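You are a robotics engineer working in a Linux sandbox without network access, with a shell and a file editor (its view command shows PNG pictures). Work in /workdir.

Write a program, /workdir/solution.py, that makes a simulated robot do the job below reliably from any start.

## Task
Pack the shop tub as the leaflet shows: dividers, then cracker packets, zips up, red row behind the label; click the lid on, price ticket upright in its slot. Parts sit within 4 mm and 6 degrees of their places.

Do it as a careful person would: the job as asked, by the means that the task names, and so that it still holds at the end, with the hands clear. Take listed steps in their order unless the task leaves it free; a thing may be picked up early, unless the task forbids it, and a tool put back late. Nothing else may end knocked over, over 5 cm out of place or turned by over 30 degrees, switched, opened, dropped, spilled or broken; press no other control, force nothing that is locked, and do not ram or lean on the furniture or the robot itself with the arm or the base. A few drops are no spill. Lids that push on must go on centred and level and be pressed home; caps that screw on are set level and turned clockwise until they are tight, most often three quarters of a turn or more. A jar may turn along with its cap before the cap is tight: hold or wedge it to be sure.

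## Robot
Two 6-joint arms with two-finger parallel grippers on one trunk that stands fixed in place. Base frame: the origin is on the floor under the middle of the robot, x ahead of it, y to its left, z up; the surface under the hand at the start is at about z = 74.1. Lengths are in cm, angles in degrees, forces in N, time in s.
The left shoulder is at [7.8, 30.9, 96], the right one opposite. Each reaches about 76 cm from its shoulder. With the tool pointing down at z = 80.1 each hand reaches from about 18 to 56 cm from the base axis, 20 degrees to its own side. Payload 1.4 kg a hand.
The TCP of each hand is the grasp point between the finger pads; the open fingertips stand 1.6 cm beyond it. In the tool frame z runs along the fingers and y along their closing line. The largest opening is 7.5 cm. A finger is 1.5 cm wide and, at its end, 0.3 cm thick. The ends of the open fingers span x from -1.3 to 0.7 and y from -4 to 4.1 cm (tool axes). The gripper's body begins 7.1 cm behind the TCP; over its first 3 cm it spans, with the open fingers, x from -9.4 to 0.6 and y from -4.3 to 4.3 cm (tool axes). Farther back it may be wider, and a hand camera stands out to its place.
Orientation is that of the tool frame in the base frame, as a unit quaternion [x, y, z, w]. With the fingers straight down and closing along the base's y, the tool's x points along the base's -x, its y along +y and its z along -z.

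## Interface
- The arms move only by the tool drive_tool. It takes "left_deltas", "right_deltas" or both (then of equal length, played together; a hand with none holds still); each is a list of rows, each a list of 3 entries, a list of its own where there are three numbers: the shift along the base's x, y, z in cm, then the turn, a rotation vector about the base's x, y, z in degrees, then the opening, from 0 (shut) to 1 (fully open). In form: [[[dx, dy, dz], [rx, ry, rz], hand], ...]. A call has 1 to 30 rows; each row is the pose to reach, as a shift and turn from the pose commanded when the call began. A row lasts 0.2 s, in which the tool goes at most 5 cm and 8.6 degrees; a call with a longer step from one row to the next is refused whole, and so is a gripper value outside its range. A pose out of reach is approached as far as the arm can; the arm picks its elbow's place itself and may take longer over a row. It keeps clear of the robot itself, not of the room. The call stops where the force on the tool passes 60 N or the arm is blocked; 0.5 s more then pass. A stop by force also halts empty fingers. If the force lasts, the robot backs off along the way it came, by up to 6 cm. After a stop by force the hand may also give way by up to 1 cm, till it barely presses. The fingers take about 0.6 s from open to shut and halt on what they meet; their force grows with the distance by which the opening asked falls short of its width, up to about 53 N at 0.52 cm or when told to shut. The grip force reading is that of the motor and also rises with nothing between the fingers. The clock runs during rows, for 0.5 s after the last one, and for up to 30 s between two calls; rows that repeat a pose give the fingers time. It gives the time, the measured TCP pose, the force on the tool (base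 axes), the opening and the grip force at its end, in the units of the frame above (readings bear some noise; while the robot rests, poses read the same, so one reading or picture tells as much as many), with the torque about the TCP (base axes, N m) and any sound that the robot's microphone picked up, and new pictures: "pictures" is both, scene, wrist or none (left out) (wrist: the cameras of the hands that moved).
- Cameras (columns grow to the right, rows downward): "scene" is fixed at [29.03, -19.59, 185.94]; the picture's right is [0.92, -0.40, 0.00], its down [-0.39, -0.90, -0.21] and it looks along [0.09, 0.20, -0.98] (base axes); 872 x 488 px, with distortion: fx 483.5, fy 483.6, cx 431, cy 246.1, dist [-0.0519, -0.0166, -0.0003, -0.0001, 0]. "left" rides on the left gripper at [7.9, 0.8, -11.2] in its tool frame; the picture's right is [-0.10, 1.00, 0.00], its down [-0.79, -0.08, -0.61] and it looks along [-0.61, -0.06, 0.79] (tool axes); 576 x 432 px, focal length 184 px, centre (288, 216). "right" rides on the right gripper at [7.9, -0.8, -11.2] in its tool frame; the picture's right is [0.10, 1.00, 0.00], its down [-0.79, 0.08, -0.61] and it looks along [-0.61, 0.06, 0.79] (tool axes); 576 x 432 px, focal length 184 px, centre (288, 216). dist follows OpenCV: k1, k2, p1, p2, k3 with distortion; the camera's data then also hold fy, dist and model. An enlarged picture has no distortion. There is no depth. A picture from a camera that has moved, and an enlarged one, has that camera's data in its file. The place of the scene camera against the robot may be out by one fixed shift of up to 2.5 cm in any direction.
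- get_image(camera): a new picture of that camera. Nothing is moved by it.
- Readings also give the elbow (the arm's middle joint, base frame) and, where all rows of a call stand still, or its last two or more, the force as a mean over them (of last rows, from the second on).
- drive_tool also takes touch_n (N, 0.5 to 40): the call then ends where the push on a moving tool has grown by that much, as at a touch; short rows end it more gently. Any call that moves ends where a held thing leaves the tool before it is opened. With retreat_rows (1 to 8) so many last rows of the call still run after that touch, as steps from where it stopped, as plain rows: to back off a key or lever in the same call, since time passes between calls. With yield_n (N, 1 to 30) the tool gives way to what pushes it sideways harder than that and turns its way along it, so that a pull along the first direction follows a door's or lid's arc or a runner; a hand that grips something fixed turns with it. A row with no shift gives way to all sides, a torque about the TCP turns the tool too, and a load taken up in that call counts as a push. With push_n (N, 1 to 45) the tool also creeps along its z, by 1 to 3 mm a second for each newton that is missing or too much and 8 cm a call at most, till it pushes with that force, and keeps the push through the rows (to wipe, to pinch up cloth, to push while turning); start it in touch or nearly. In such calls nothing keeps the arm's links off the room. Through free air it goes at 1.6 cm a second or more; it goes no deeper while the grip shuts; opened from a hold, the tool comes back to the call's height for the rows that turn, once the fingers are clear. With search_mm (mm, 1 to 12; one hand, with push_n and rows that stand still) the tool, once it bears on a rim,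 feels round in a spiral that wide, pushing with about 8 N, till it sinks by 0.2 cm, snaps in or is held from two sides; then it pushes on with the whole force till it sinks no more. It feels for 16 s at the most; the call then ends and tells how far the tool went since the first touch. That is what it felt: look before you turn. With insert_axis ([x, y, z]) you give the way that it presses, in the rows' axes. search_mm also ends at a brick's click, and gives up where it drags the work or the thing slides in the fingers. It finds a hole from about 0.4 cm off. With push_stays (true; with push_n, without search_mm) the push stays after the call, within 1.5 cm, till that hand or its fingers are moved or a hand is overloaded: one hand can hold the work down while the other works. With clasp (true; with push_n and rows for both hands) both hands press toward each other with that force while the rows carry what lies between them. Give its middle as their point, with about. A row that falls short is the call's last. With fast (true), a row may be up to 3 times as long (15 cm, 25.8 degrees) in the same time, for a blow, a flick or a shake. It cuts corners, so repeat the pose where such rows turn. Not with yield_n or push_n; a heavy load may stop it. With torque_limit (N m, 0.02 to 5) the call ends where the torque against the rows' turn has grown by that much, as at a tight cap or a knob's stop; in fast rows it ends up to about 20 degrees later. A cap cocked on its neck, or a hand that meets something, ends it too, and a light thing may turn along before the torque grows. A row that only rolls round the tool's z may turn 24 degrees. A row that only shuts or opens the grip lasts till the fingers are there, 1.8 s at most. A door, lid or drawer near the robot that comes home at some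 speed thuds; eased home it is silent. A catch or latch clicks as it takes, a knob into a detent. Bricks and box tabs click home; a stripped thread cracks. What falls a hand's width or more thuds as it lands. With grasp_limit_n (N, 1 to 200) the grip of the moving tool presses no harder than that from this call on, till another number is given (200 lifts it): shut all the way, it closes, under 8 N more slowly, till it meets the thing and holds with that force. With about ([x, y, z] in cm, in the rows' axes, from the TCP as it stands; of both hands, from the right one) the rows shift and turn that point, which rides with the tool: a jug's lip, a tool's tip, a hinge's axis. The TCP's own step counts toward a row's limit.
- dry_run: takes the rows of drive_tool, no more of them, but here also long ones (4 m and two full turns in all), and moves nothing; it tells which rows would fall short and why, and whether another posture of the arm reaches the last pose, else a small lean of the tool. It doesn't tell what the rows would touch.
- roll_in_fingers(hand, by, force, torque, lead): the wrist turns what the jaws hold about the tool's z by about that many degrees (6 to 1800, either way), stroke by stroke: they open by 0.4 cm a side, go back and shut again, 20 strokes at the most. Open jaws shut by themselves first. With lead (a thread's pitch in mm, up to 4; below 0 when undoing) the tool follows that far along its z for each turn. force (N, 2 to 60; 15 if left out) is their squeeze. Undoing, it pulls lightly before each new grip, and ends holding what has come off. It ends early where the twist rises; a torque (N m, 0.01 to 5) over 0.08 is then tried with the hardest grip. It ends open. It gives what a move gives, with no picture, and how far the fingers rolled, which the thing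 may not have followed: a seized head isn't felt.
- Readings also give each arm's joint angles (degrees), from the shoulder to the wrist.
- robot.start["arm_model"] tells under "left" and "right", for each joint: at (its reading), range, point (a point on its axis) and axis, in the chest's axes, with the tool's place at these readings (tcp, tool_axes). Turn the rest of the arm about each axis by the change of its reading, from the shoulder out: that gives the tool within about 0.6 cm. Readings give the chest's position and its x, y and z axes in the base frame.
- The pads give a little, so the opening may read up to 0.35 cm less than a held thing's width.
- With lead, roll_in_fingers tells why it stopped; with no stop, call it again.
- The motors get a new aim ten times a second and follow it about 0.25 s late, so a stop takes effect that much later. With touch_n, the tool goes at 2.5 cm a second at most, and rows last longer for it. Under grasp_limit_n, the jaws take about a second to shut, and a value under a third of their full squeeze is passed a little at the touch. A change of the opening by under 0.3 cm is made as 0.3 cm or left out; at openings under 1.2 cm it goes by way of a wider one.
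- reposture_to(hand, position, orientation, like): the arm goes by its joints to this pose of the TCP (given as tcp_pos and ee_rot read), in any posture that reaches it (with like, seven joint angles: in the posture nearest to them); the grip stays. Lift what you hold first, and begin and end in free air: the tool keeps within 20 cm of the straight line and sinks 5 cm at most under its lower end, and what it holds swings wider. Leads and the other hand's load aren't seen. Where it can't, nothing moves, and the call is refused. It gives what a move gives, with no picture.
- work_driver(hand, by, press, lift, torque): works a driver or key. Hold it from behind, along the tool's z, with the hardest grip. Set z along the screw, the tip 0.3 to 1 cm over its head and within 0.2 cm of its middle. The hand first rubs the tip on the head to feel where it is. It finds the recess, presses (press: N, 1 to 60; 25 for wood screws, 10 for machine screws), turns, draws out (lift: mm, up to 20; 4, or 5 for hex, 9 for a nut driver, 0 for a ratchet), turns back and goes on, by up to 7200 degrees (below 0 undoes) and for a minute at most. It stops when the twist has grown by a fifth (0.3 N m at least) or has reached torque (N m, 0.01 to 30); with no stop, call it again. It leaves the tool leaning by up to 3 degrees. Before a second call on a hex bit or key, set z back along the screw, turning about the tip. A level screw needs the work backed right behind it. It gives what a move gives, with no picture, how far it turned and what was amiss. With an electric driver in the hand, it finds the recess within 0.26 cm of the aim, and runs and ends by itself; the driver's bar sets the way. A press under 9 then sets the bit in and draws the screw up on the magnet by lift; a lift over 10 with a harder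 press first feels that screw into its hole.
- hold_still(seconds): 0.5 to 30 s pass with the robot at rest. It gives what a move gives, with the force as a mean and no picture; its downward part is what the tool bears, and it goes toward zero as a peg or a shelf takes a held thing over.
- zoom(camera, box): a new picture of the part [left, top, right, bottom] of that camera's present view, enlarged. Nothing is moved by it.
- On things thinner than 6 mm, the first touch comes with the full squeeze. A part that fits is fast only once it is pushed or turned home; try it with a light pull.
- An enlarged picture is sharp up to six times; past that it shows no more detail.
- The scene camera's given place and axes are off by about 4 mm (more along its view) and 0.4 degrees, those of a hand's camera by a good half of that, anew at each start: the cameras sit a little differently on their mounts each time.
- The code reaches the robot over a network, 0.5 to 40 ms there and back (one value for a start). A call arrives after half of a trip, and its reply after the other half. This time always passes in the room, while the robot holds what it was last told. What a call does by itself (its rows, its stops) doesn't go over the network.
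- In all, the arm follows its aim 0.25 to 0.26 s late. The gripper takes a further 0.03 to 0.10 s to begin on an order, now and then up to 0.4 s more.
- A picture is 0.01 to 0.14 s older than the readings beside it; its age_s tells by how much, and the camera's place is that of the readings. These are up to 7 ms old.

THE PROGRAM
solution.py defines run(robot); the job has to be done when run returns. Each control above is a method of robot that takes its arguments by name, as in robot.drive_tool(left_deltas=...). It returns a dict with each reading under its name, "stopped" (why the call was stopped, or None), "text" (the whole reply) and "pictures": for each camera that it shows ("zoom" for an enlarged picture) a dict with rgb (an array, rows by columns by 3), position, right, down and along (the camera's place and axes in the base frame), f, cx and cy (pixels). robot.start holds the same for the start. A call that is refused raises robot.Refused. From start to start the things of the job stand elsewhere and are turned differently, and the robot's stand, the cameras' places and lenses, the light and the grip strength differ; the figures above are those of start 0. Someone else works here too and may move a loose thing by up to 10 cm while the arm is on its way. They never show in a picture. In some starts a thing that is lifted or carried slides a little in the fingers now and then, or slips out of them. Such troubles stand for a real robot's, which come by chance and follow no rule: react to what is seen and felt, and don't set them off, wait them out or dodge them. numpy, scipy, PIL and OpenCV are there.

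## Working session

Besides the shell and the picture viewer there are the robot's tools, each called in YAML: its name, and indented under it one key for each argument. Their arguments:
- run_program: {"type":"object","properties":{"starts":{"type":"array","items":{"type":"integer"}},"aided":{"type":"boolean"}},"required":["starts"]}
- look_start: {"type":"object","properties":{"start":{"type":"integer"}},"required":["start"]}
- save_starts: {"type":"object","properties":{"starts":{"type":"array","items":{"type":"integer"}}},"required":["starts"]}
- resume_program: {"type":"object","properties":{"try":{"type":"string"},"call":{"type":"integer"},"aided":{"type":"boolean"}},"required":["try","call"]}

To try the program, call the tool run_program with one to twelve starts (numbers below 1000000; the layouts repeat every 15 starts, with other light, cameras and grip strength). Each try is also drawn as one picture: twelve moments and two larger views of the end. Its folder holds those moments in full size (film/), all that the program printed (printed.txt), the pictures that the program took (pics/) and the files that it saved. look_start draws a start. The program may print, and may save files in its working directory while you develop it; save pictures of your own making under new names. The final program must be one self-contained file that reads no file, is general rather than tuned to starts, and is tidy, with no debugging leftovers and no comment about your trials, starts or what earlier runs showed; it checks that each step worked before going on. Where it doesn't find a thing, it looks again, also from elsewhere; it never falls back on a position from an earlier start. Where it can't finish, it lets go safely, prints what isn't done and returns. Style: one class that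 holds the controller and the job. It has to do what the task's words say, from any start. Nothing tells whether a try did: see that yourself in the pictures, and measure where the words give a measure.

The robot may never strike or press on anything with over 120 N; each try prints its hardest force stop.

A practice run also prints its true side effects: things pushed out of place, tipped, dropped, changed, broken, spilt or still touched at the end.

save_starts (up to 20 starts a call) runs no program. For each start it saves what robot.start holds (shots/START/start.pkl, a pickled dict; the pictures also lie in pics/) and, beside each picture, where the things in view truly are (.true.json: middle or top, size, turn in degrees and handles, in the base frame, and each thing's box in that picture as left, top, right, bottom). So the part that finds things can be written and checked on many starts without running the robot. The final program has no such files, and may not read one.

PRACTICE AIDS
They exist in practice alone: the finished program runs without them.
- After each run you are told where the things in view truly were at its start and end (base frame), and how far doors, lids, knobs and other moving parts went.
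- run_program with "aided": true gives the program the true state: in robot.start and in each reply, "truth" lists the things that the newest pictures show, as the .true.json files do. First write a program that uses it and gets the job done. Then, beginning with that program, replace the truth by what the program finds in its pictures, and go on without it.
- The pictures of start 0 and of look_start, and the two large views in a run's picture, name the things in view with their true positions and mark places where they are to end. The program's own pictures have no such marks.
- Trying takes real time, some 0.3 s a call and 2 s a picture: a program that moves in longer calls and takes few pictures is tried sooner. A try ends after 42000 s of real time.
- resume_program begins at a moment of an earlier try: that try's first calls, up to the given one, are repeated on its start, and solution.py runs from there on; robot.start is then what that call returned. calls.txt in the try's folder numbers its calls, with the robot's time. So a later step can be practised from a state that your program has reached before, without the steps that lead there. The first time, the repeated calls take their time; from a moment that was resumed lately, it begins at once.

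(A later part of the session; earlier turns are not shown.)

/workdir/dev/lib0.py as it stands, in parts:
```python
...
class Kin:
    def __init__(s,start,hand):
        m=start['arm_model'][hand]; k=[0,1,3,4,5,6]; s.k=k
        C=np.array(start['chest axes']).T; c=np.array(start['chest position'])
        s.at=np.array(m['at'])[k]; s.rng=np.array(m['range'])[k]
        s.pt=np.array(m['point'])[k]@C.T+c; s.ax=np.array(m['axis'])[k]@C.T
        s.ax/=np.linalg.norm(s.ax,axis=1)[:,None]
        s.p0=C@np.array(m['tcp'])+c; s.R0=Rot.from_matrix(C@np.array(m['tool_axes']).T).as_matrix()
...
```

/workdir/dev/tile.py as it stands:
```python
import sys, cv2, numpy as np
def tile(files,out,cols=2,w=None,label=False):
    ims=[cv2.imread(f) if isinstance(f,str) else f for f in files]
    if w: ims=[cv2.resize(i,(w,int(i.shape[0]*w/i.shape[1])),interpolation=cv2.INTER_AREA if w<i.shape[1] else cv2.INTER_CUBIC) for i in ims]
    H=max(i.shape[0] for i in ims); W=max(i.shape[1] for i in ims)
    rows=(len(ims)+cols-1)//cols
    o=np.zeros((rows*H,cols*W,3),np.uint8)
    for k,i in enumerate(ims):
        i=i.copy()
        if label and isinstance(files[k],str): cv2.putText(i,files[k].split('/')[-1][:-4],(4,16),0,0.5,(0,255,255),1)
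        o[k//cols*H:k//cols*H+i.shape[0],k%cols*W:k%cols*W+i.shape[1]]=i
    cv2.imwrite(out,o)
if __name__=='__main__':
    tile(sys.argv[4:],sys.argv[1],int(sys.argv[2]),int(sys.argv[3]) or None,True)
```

run_program:
  starts: [6]
  aided: true

```text
start 6: the program ran to its end; ended at 107 s after 104 calls; force stops 0; side effects: none; picture: runs/007_start6/film.png
truly, at the start (base frame, cm): shop tub middle [58.0, -6.0, 79.6], turned -117.0 degrees; red cracker packet middle [50.3, -31.1, 79.6], turned -129.0 degrees; red cracker packet middle [62.1, -31.9, 79.6], turned -129.0 degrees; red cracker packet middle [42.2, -33.4, 79.6], turned -129.0 degrees; orange cracker packet middle [50.9, -22.7, 79.6], turned -129.0 degrees; orange cracker packet middle [53.4, -42.5, 79.6], turned -129.0 degrees; orange cracker packet middle [54.0, -34.2, 79.6], turned -129.0 degrees; green cracker packet middle [58.4, -28.9, 79.6], turned -129.0 degrees; green cracker packet middle [46.5, -28.1, 79.6], turned -129.0 degrees; green cracker packet middle [49.7, -39.5, 79.6], turned -129.0 degrees; white cracker packet middle [57.8, -37.2, 79.6], turned -129.0 degrees; white cracker packet middle [54.6, -25.8, 79.6], turned -129.0 degrees; white cracker packet middle [45.9, -36.4, 79.6], turned -129.0 degrees; short divider middle [48.2, 20.0, 78.0], turned -78.0 degrees; short divider middle [50.7, 20.5, 78.0], turned -78.0 degrees; long divider middle [53.1, 21.0, 78.0], turned -78.0 degrees
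truly, at the end (base frame, cm): shop tub middle [58.0, -6.0, 79.6], turned -117.0 degrees; red cracker packet middle [50.3, -31.1, 79.6], turned -129.0 degrees; red cracker packet middle [62.1, -31.9, 79.6], turned -129.0 degrees; red cracker packet middle [42.2, -33.4, 79.6], turned -129.0 degrees; orange cracker packet middle [50.9, -22.7, 79.6], turned -129.0 degrees; orange cracker packet middle [53.4, -42.5, 79.6], turned -129.0 degrees; orange cracker packet middle [54.0, -34.2, 79.6], turned -129.0 degrees; green cracker packet middle [58.4, -28.9, 79.6], turned -129.0 degrees; green cracker packet middle [46.5, -28.1, 79.6], turned -129.0 degrees; green cracker packet middle [49.7, -39.5, 79.6], turned -129.0 degrees; white cracker packet middle [57.8, -37.2, 79.6], turned -129.0 degrees; white cracker packet middle [54.6, -25.8, 79.6], turned -129.0 degrees; white cracker packet middle [45.9, -36.4, 79.6], turned -129.0 degrees; short divider middle [48.2, 20.0, 78.0], turned -78.0 degrees; short divider middle [50.7, 20.5, 78.0], turned -78.0 degrees; long divider middle [53.1, 21.0, 78.0], turned -78.0 degrees
-0.16  0.26  0.04] [-0.44 -0.33 -0.27] [-2.8, 45.6, 0.0, 53.9, 70.1, 89.9, -2.5] [-3.0, 1.1, -0.5]
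go right [ 50.47 -31.28  91.67] err [ 0.09 -0.28  0.04] [0.48 0.05 0.17] [-0.9, 32.6, 0.0, 76.4, 55.1, 101.7, 36.2] [1.7, -0.4, 0.3]
go right [ 44.88 -26.76  91.  ] err [-0.04  0.09 -0.02] [-0.27  0.18 -0.2 ] [15.4, 9.6, 0.0, 116.9, 23.5, 125.3, 44.7] [1.4, -0.6, 0.2]
go right [ 52.14 -32.61  91.87] err [ 0.17 -0.04  0.08] [-0.14 -0.5   0.22] [-4.9, 46.2, 0.0, 52.6, 78.1, 99.8, 74.6] [-2.3, 0.2, -0.1]
go right [ 51.43 -34.61  91.69] err [-0.07 -0.08 -0.14] [-0.14  0.6  -0.11] [-11.3, 42.2, 0.0, 61.4, 76.9, 90.2, 98.8] [1.9, -2.2, 0.7]
skip right [ 52.15       -32.64166667  79.6       ] -20 0 10
go right [ 52.12 -32.65  91.87] err [ 0.07 -0.04  0.04] [ 0.05  0.58 -0.56] [-2.7, 47.9, 0.0, 49.9, 73.5, 86.1, -21.8] [-1.1, 0.9, -1.0]
skip right [ 52.15       -32.64166667  79.6       ] 51 0 0
go right [ 50.79 -34.33  91.67] err [-0.18 -0.01 -0.04] [0.2  0.02 0.44] [-7.3, 35.8, 0.0, 71.1, 62.4, 72.8, -57.1] [2.3, -0.1, 0.5]
go right [ 52.15 -32.68  91.87] err [0.08 0.01 0.01] [ 0.14 -0.38 -0.28] [-1.6, 45.9, 0.0, 53.2, 80.7, 79.8, -91.3] [1.9, -0.9, 0.9]
go right [ 44.25 -32.43  93.52] err [ 0.1   0.16 -0.  ] [-0.2   0.42  0.49] [-1.2, 5.0, 0.0, 113.5, 28.8, 88.3, -27.2] [0.9, -0.5, 0.8]
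go right [ 44.89 -32.64  91.  ] err [0.06 0.04 0.17] [ 0.08 -0.13 -0.22] [-4.7, 3.9, 0.0, 123.1, 13.0, 87.1, -3.4] [1.1, 0.1, 0.1]
go right [56.15 -6.86 90.  ] err [-0.29 -0.11  0.  ] [-0.09 -0.19 -0.44] [24.8, 55.0, 0.0, 43.2, 56.8, 90.3, 0.2] [-2.7, -1.2, -0.2]
skip right [58.  -6.  79.6] 63 25 0
go right [53.59 -6.   90.  ] err [ 0.02  0.12 -0.17] [0.08 0.45 0.51] [29.9, 41.4, 0.0, 70.3, 37.4, 106.2, 25.0] [-0.4, -0.3, 0.3]
go right [50.78 -3.37 90.  ] err [0.13 0.03 0.16] [ 0.09 -0.28  0.11] [38.9, 39.9, 0.0, 74.7, 37.7, 127.3, 49.3] [1.6, 0.7, 0.7]
go right [ 48.92 -10.23  90.  ] err [ 0.01 -0.1  -0.11] [-0.1  -0.01 -0.47] [24.7, 17.0, 0.0, 116.5, -3.6, 90.2, 0.0] [-0.3, -0.3, 0.4]
go right [ 38 -14 100] err [0.01 0.02 0.15] [-0.11 -0.57  0.34] [23.9, 29.2, 0.0, 62.7, 87.6, 90.3, 23.6] [-1.4, -1.0, 0.5]
go left [ 38  12 100] err [ 0.61 -0.07 -0.29] [-1.42 -3.13  2.14] [30.6, 30.6, 0.0, 61.2, 84.7, 90.3, -12.3] [-0.9, 1.2, -1.4]
go left [ 38   3 100] err [-1.04  0.87  0.03] [ 3.16  0.1  -0.83] [30.5, 13.0, 0.0, 89.9, 53.5, 54.5, -52.6] [-1.1, -0.3, -0.7]
go right [ 38 -20 100] err [-0.05  0.08 -0.23] [-0.49  0.65 -0.4 ] [24.4, 18.5, 0.0, 79.0, 83.3, 90.1, -65.2] [2.0, 1.0, 0.2]
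```

```bash
cd /workdir; R=runs/007_start6; ls $R | tr '\n' ' '; python3 dev/tile.py dev/a.png 2 0 $R/{s_tub,s_tray,s_rack,s_lid}.png; python3 dev/tile.py dev/b.png 4 480 $R/rack{0,1,2,4,6,9,11,12}.png $R/{side,front,f_left_1,f_left_0.15}.png
```

```text
calls.txt f_left_0.15.png f_left_0.5.png f_left_0.png f_left_1.png f_right_0.15.png f_right_0.5.png f_right_0.png f_right_1.png film film.png front.png lid0.png lid1.png lid2.png lid3.png log.pkl pics printed.txt rack0.png rack1.png rack10.png rack11.png rack2.png rack3.png rack4.png rack5.png rack6.png rack7.png rack8.png rack9.png s_all.png s_lid.png s_rack.png s_tray.png s_tub.png side.png solution.py tray0.png tray1.png tray2.png tray3.png tray4.png tray5.png tray6.png tray7.png tray8.png tray9.png tubl0.png tubl1.png tubl2.png tubl3.png tubr0.png tubr1.png tubr2.png tubr3.png [ WARN:0@0.041] global loadsave.cpp:275 findDecoder imread_('runs/007_start6/rack12.png'): can't open/read file: check file path/integrity
Traceback (most recent call last):
  File "/workdir/dev/tile.py", line 14, in <module>
    tile(sys.argv[4:],sys.argv[1],int(sys.argv[2]),int(sys.argv[3]) or None,True)
    ~~~~^^^^^^^^^^^^^^^^^^^^^^^^^^^^^^^^^^^^^^^^^^^^^^^^^^^^^^^^^^^^^^^^^^^^^^^^^
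  File "/workdir/dev/tile.py", line 4, in tile
    if w: ims=[cv2.resize(i,(w,int(i.shape[0]*w/i.shape[1])),interpolation=cv2.INTER_AREA if w<i.shape[1] else cv2.INTER_CUBIC) for i in ims]
                                   ^^^^^^^
AttributeError: 'NoneType' object has no attribute 'shape'
```

View /workdir/dev/a.png

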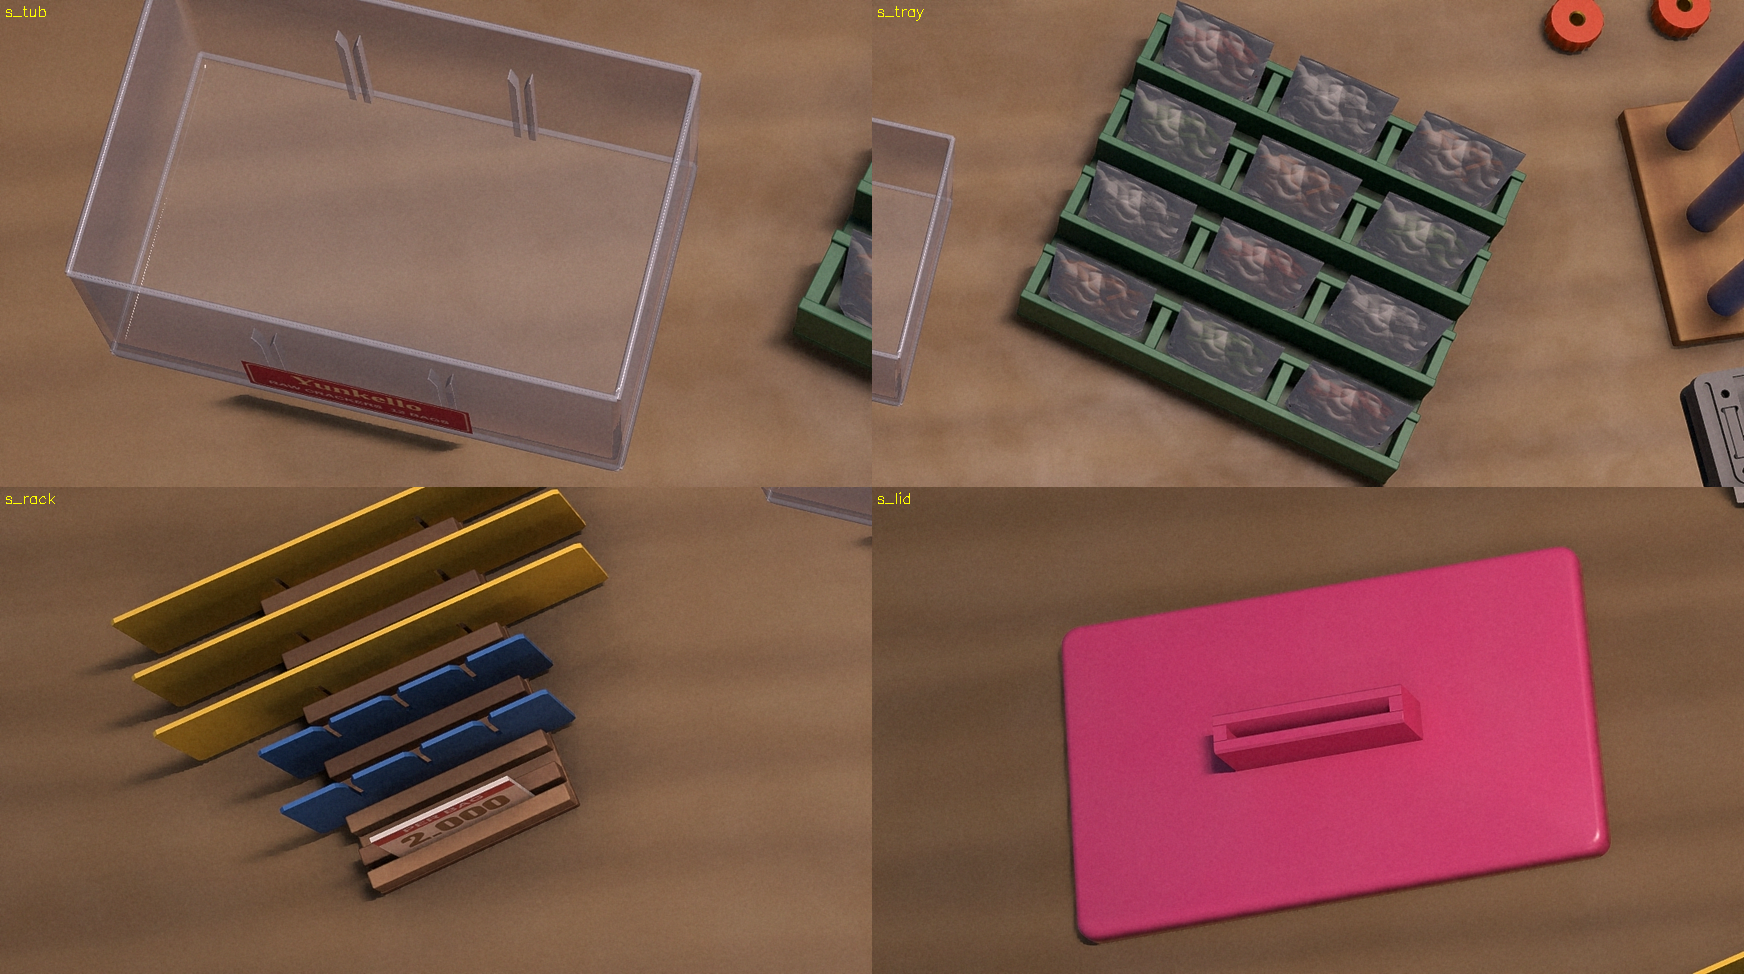

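View /workdir/dev/b.png

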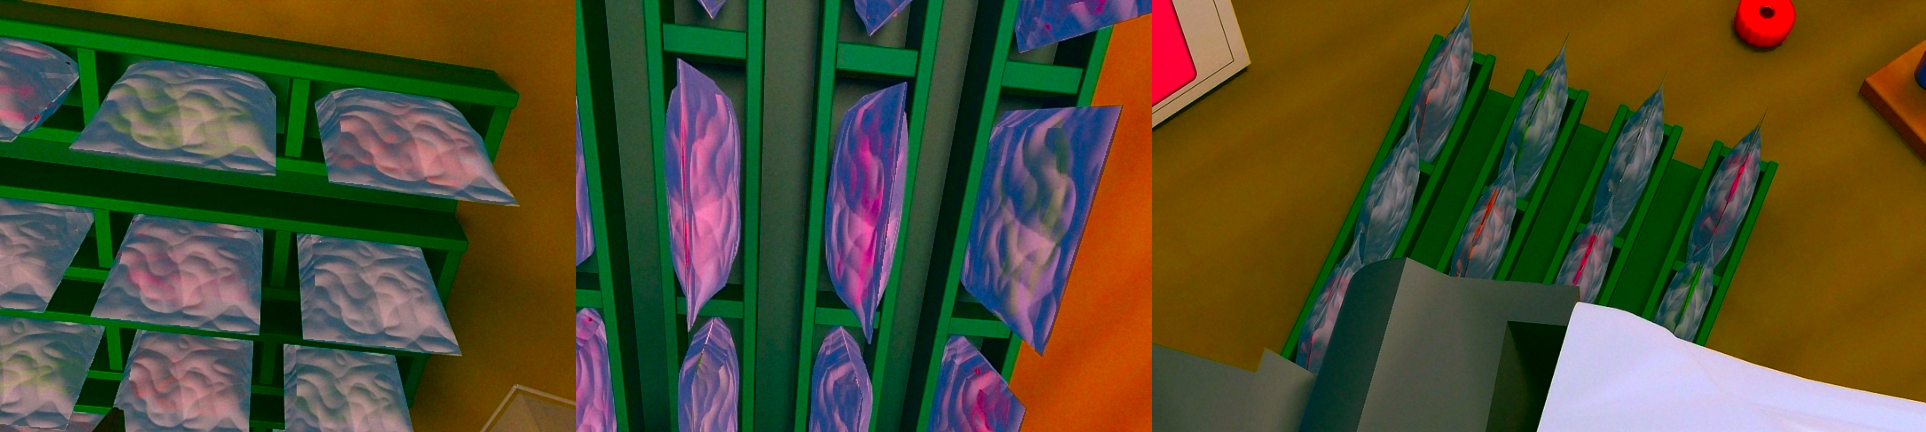

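```bash
cd /workdir; R=runs/007_start6; python3 dev/tile.py dev/b.png 4 480 $R/rack{0,1,2,4,6,8,9,11}.png $R/{side,front,f_left_1,f_left_0.15}.png
```

```text
(no output)
```

View /workdir/dev/b.png

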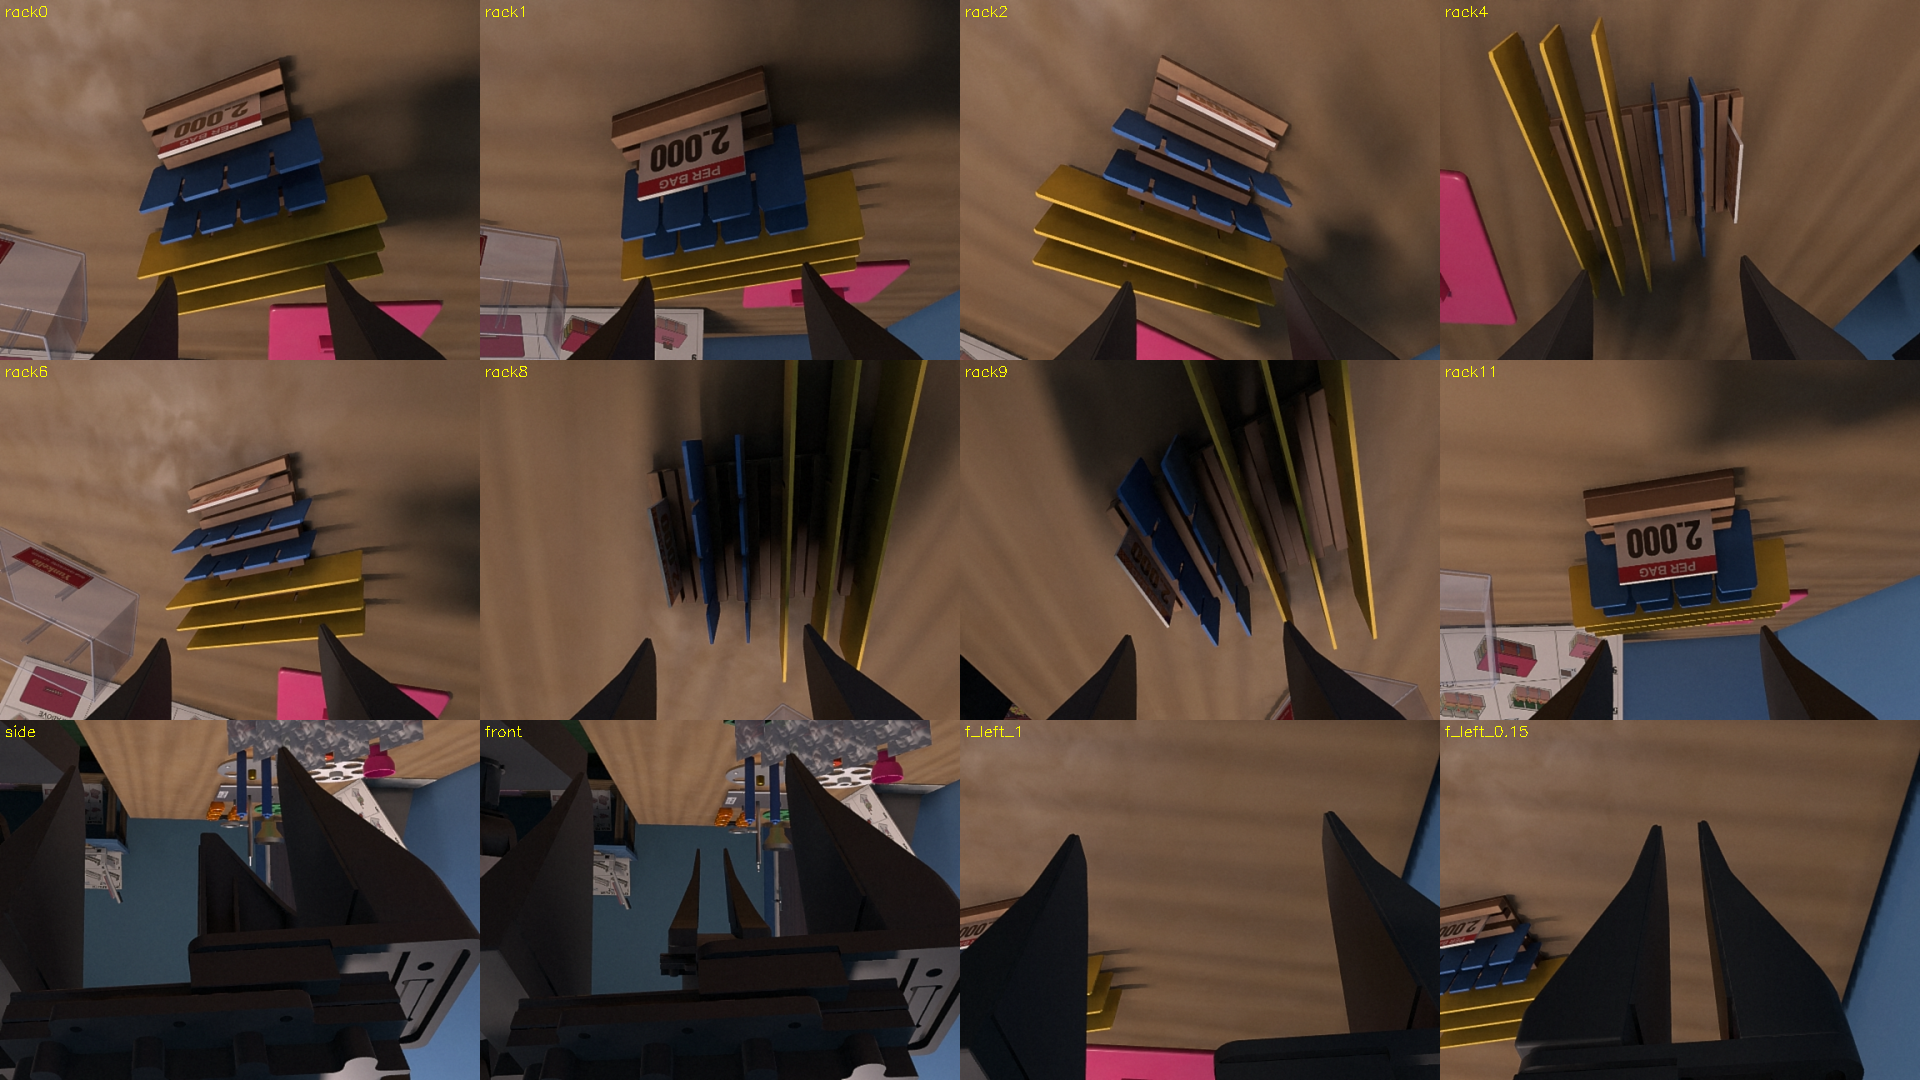

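```bash
cd /workdir; cat > dev/meas.py <<'E'
import sys; sys.path.insert(0,'dev')
from lib0 import *
def load(run):
    L={p['name']:p for p in pickle.load(open(f'{run}/log.pkl','rb'))}
    for n,p in L.items(): p['im']=cv2.imread(f'{run}/{n}.png')
    return L
def proj(p,P):
    d=(P-p['position'])@np.array([p['right'],p['down'],p['along']]).T
    return np.stack([p['cx']+p['f']*d[...,0]/d[...,2],p['cy']+p['f']*d[...,1]/d[...,2]],-1)
def rect(p,o,u,v,ur,vr,k=50,gain=1,grid=True):
    us=np.arange(ur[0],ur[1],1/k); vs=np.arange(vr[1],vr[0],-1/k)
    P=np.array(o)+us[None,:,None]*np.array(u)+vs[:,None,None]*np.array(v)
    x=proj(p,P).astype(np.float32)
    im=cv2.remap(p['im'],x[...,0],x[...,1],cv2.INTER_CUBIC)
    im=np.clip(255*(im/255.)**(1/gain),0,255).astype(np.uint8)
    if grid:
        for a in range(int(np.ceil(ur[0])),int(ur[1])+1):
            X=int(round((a-ur[0])*k)); cv2.putText(im,str(a),(X-4,10),0,0.35,(255,255,0),1)
            for b in range(int(np.ceil(vr[0])),int(vr[1])+1):
                Y=int(round((vr[1]-b)*k)); cv2.drawMarker(im,(X,Y),(255,255,0),cv2.MARKER_CROSS,5)
        for b in range(int(np.ceil(vr[0])),int(vr[1])+1): cv2.putText(im,str(b),(0,int(round((vr[1]-b)*k))+3),0,0.35,(255,255,0),1)
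    return im
E
cat > dev/t.py <<'E'
from meas import *
from tile import tile
L=load('runs/007_start6')
o=[]
for n in ('side','front'):
    p=L[n]; r=p['read']; c=np.array(r['right_tcp_pos']); R=Rot.from_quat(r['right_ee_rot']).as_matrix()
    if n=='side': o.append(rect(p,c+R[:,1]*3.9,-R[:,0],-R[:,2],(-5,11),(-5,11),gain=2.2))
    else: o.append(rect(p,c,R[:,1],-R[:,2],(-8,8),(-5,11),gain=2.2))
tile(o,'dev/a.png',2)
E
python3 dev/t.py
```

```text
(no output)
```

View /workdir/dev/a.png

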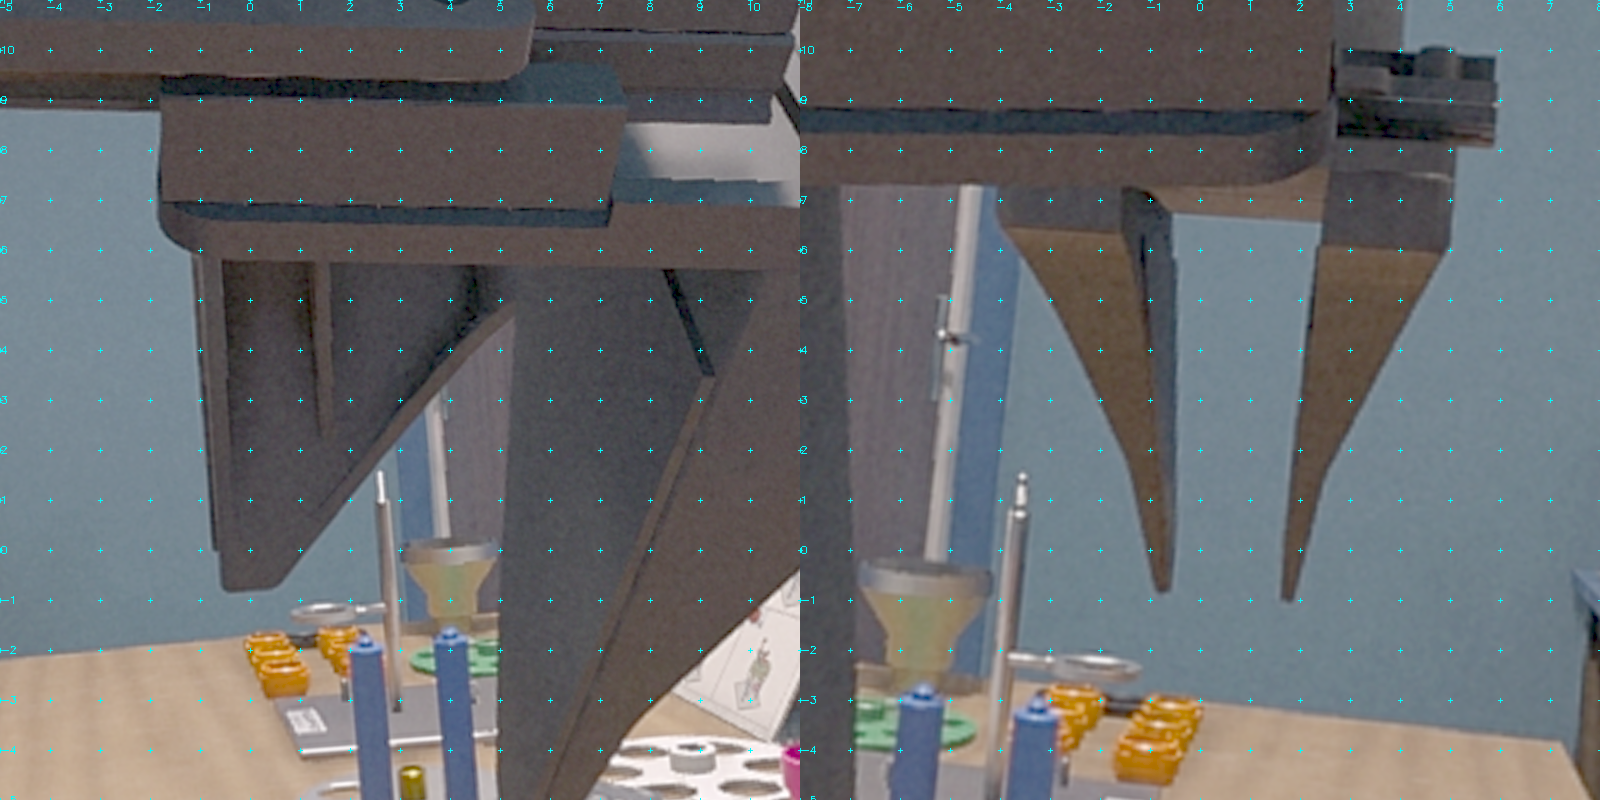

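```bash
cd /workdir; cat > dev/t.py <<'E'
from meas import *
from tile import tile
L=load('runs/007_start6')
def fr(yaw):
    a=np.radians(yaw); return np.array([np.cos(a),np.sin(a),0]),np.array([-np.sin(a),np.cos(a),0])
o=[]
u,v=fr(-117); o.append(rect(L['s_tub'],[58,-6,84.4],u,v,(-11,11),(-8,8),k=42))
u,v=fr(-129); o.append(rect(L['s_tray'],[52.15,-32.64,78.3],u,v,(-13,13),(-10,10),k=35))
u,v=fr(-78); o.append(rect(L['s_rack'],[53.1,21,80.7],u,v,(-11,11),(-10,6),k=42))
u,v=fr(-93); o.append(rect(L['s_lid'],[74.6,33.2,75.8],u,v,(-11,11),(-8,8),k=42))
tile(o,'dev/a.png',2)
E
python3 dev/t.py
```

```text
(no output)
```

View /workdir/dev/a.png

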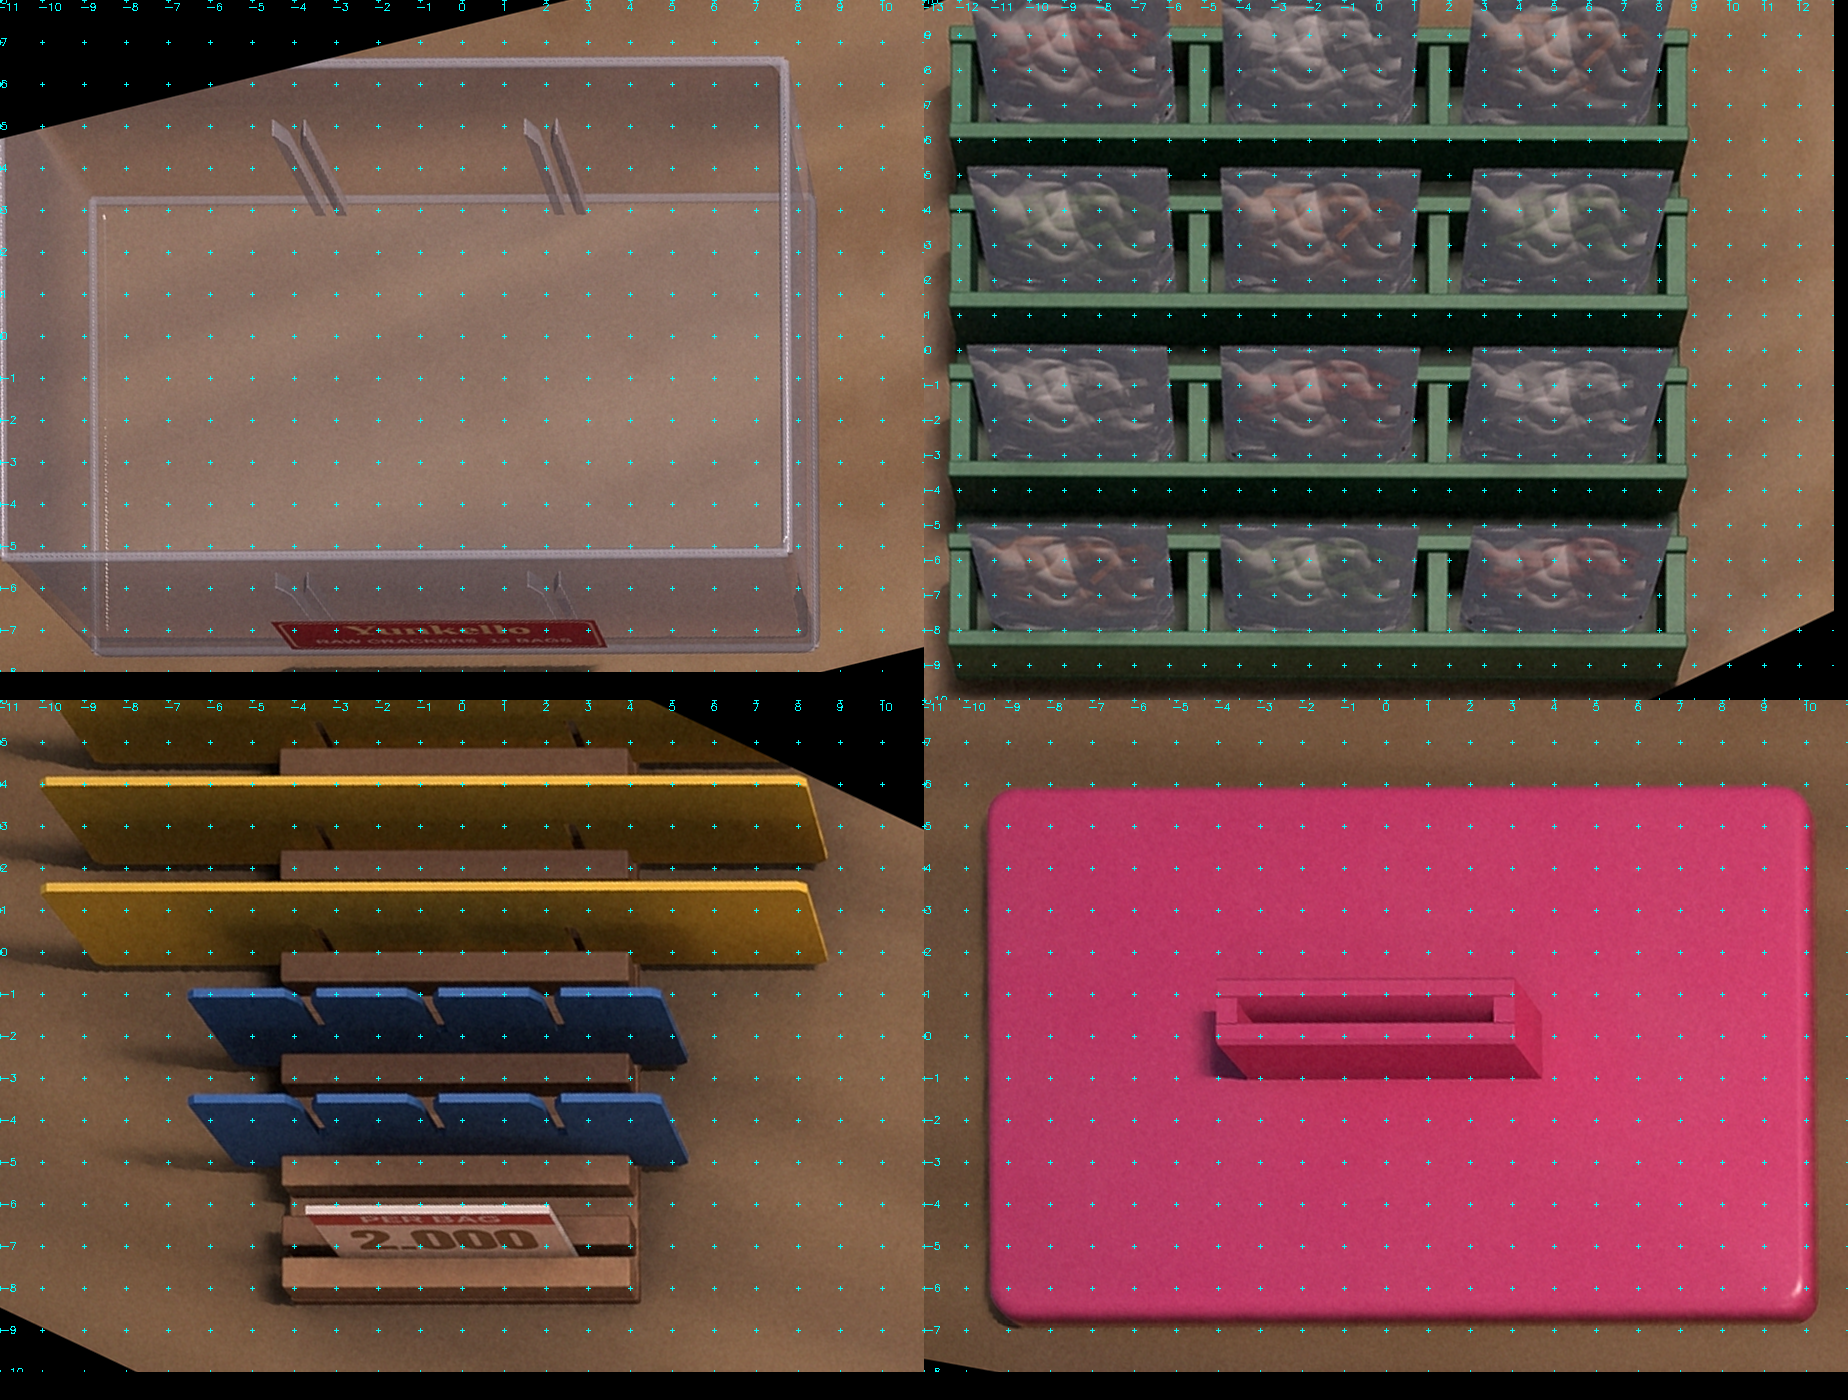

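```bash
cd /workdir; cat > dev/t.py <<'E'
from meas import *
from tile import tile
o=[]
for s in range(15):
    d=pickle.load(open(f'shots/{s}/start.pkl','rb'))
    for h in ('left','right'):
        p=d['pictures'][h]; R=Rot.from_quat(d[h+'_ee_rot']).as_matrix()
        if s<5: print(s,h,np.round(R.T@(p['position']-d[h+'_tcp_pos']),2),np.round(R.T@p['along'],3),np.round(R.T@p['right'],3))
        if h=='left' or s<5:
            im=p['rgb'][165:225,220:360,::-1].copy(); im=cv2.resize(im,None,fx=3,fy=3,interpolation=cv2.INTER_CUBIC)
            for x in (240,288,336): cv2.line(im,((x-220)*3,0),((x-220)*3,180),(0,255,255),1)
            cv2.line(im,(0,75),(420,75),(0,255,255),1)
            o.append(im)
tile(o,'dev/a.png',4)
E
python3 dev/t.py; R=runs/007_start6; python3 dev/tile.py dev/b.png 4 480 $R/tray{0,2,3,7}.png $R/tub{l0,r0,r1,r3}.png $R/lid{0,1}.png $R/f_right_{1,0}.png
```

```text
0 left [  7.87   0.78 -11.17] [-0.609 -0.059  0.791] [-0.097  0.995 -0.   ]
0 right [  7.88  -0.67 -11.2 ] [-0.609  0.061  0.791] [ 0.098  0.995 -0.002]
1 left [  7.87   0.81 -11.19] [-0.609 -0.06   0.79 ] [-0.1    0.995 -0.001]
1 right [  7.91  -0.68 -11.17] [-0.61   0.059  0.79 ] [0.098 0.995 0.001]
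2 left [  7.85   0.81 -11.17] [-0.609 -0.058  0.791] [-0.096  0.995 -0.001]
2 right [  7.9   -0.67 -11.19] [-0.608  0.06   0.792] [ 0.098  0.995 -0.   ]
3 left [  7.88   0.78 -11.16] [-0.608 -0.06   0.791] [-0.098  0.995 -0.   ]
3 right [  7.86  -0.67 -11.18] [-0.609  0.057  0.791] [0.095 0.995 0.002]
4 left [  7.83   0.82 -11.2 ] [-0.608 -0.06   0.792] [-0.098  0.995 -0.001]
4 right [  7.9   -0.67 -11.17] [-0.609  0.059  0.791] [ 0.096  0.995 -0.   ]
```

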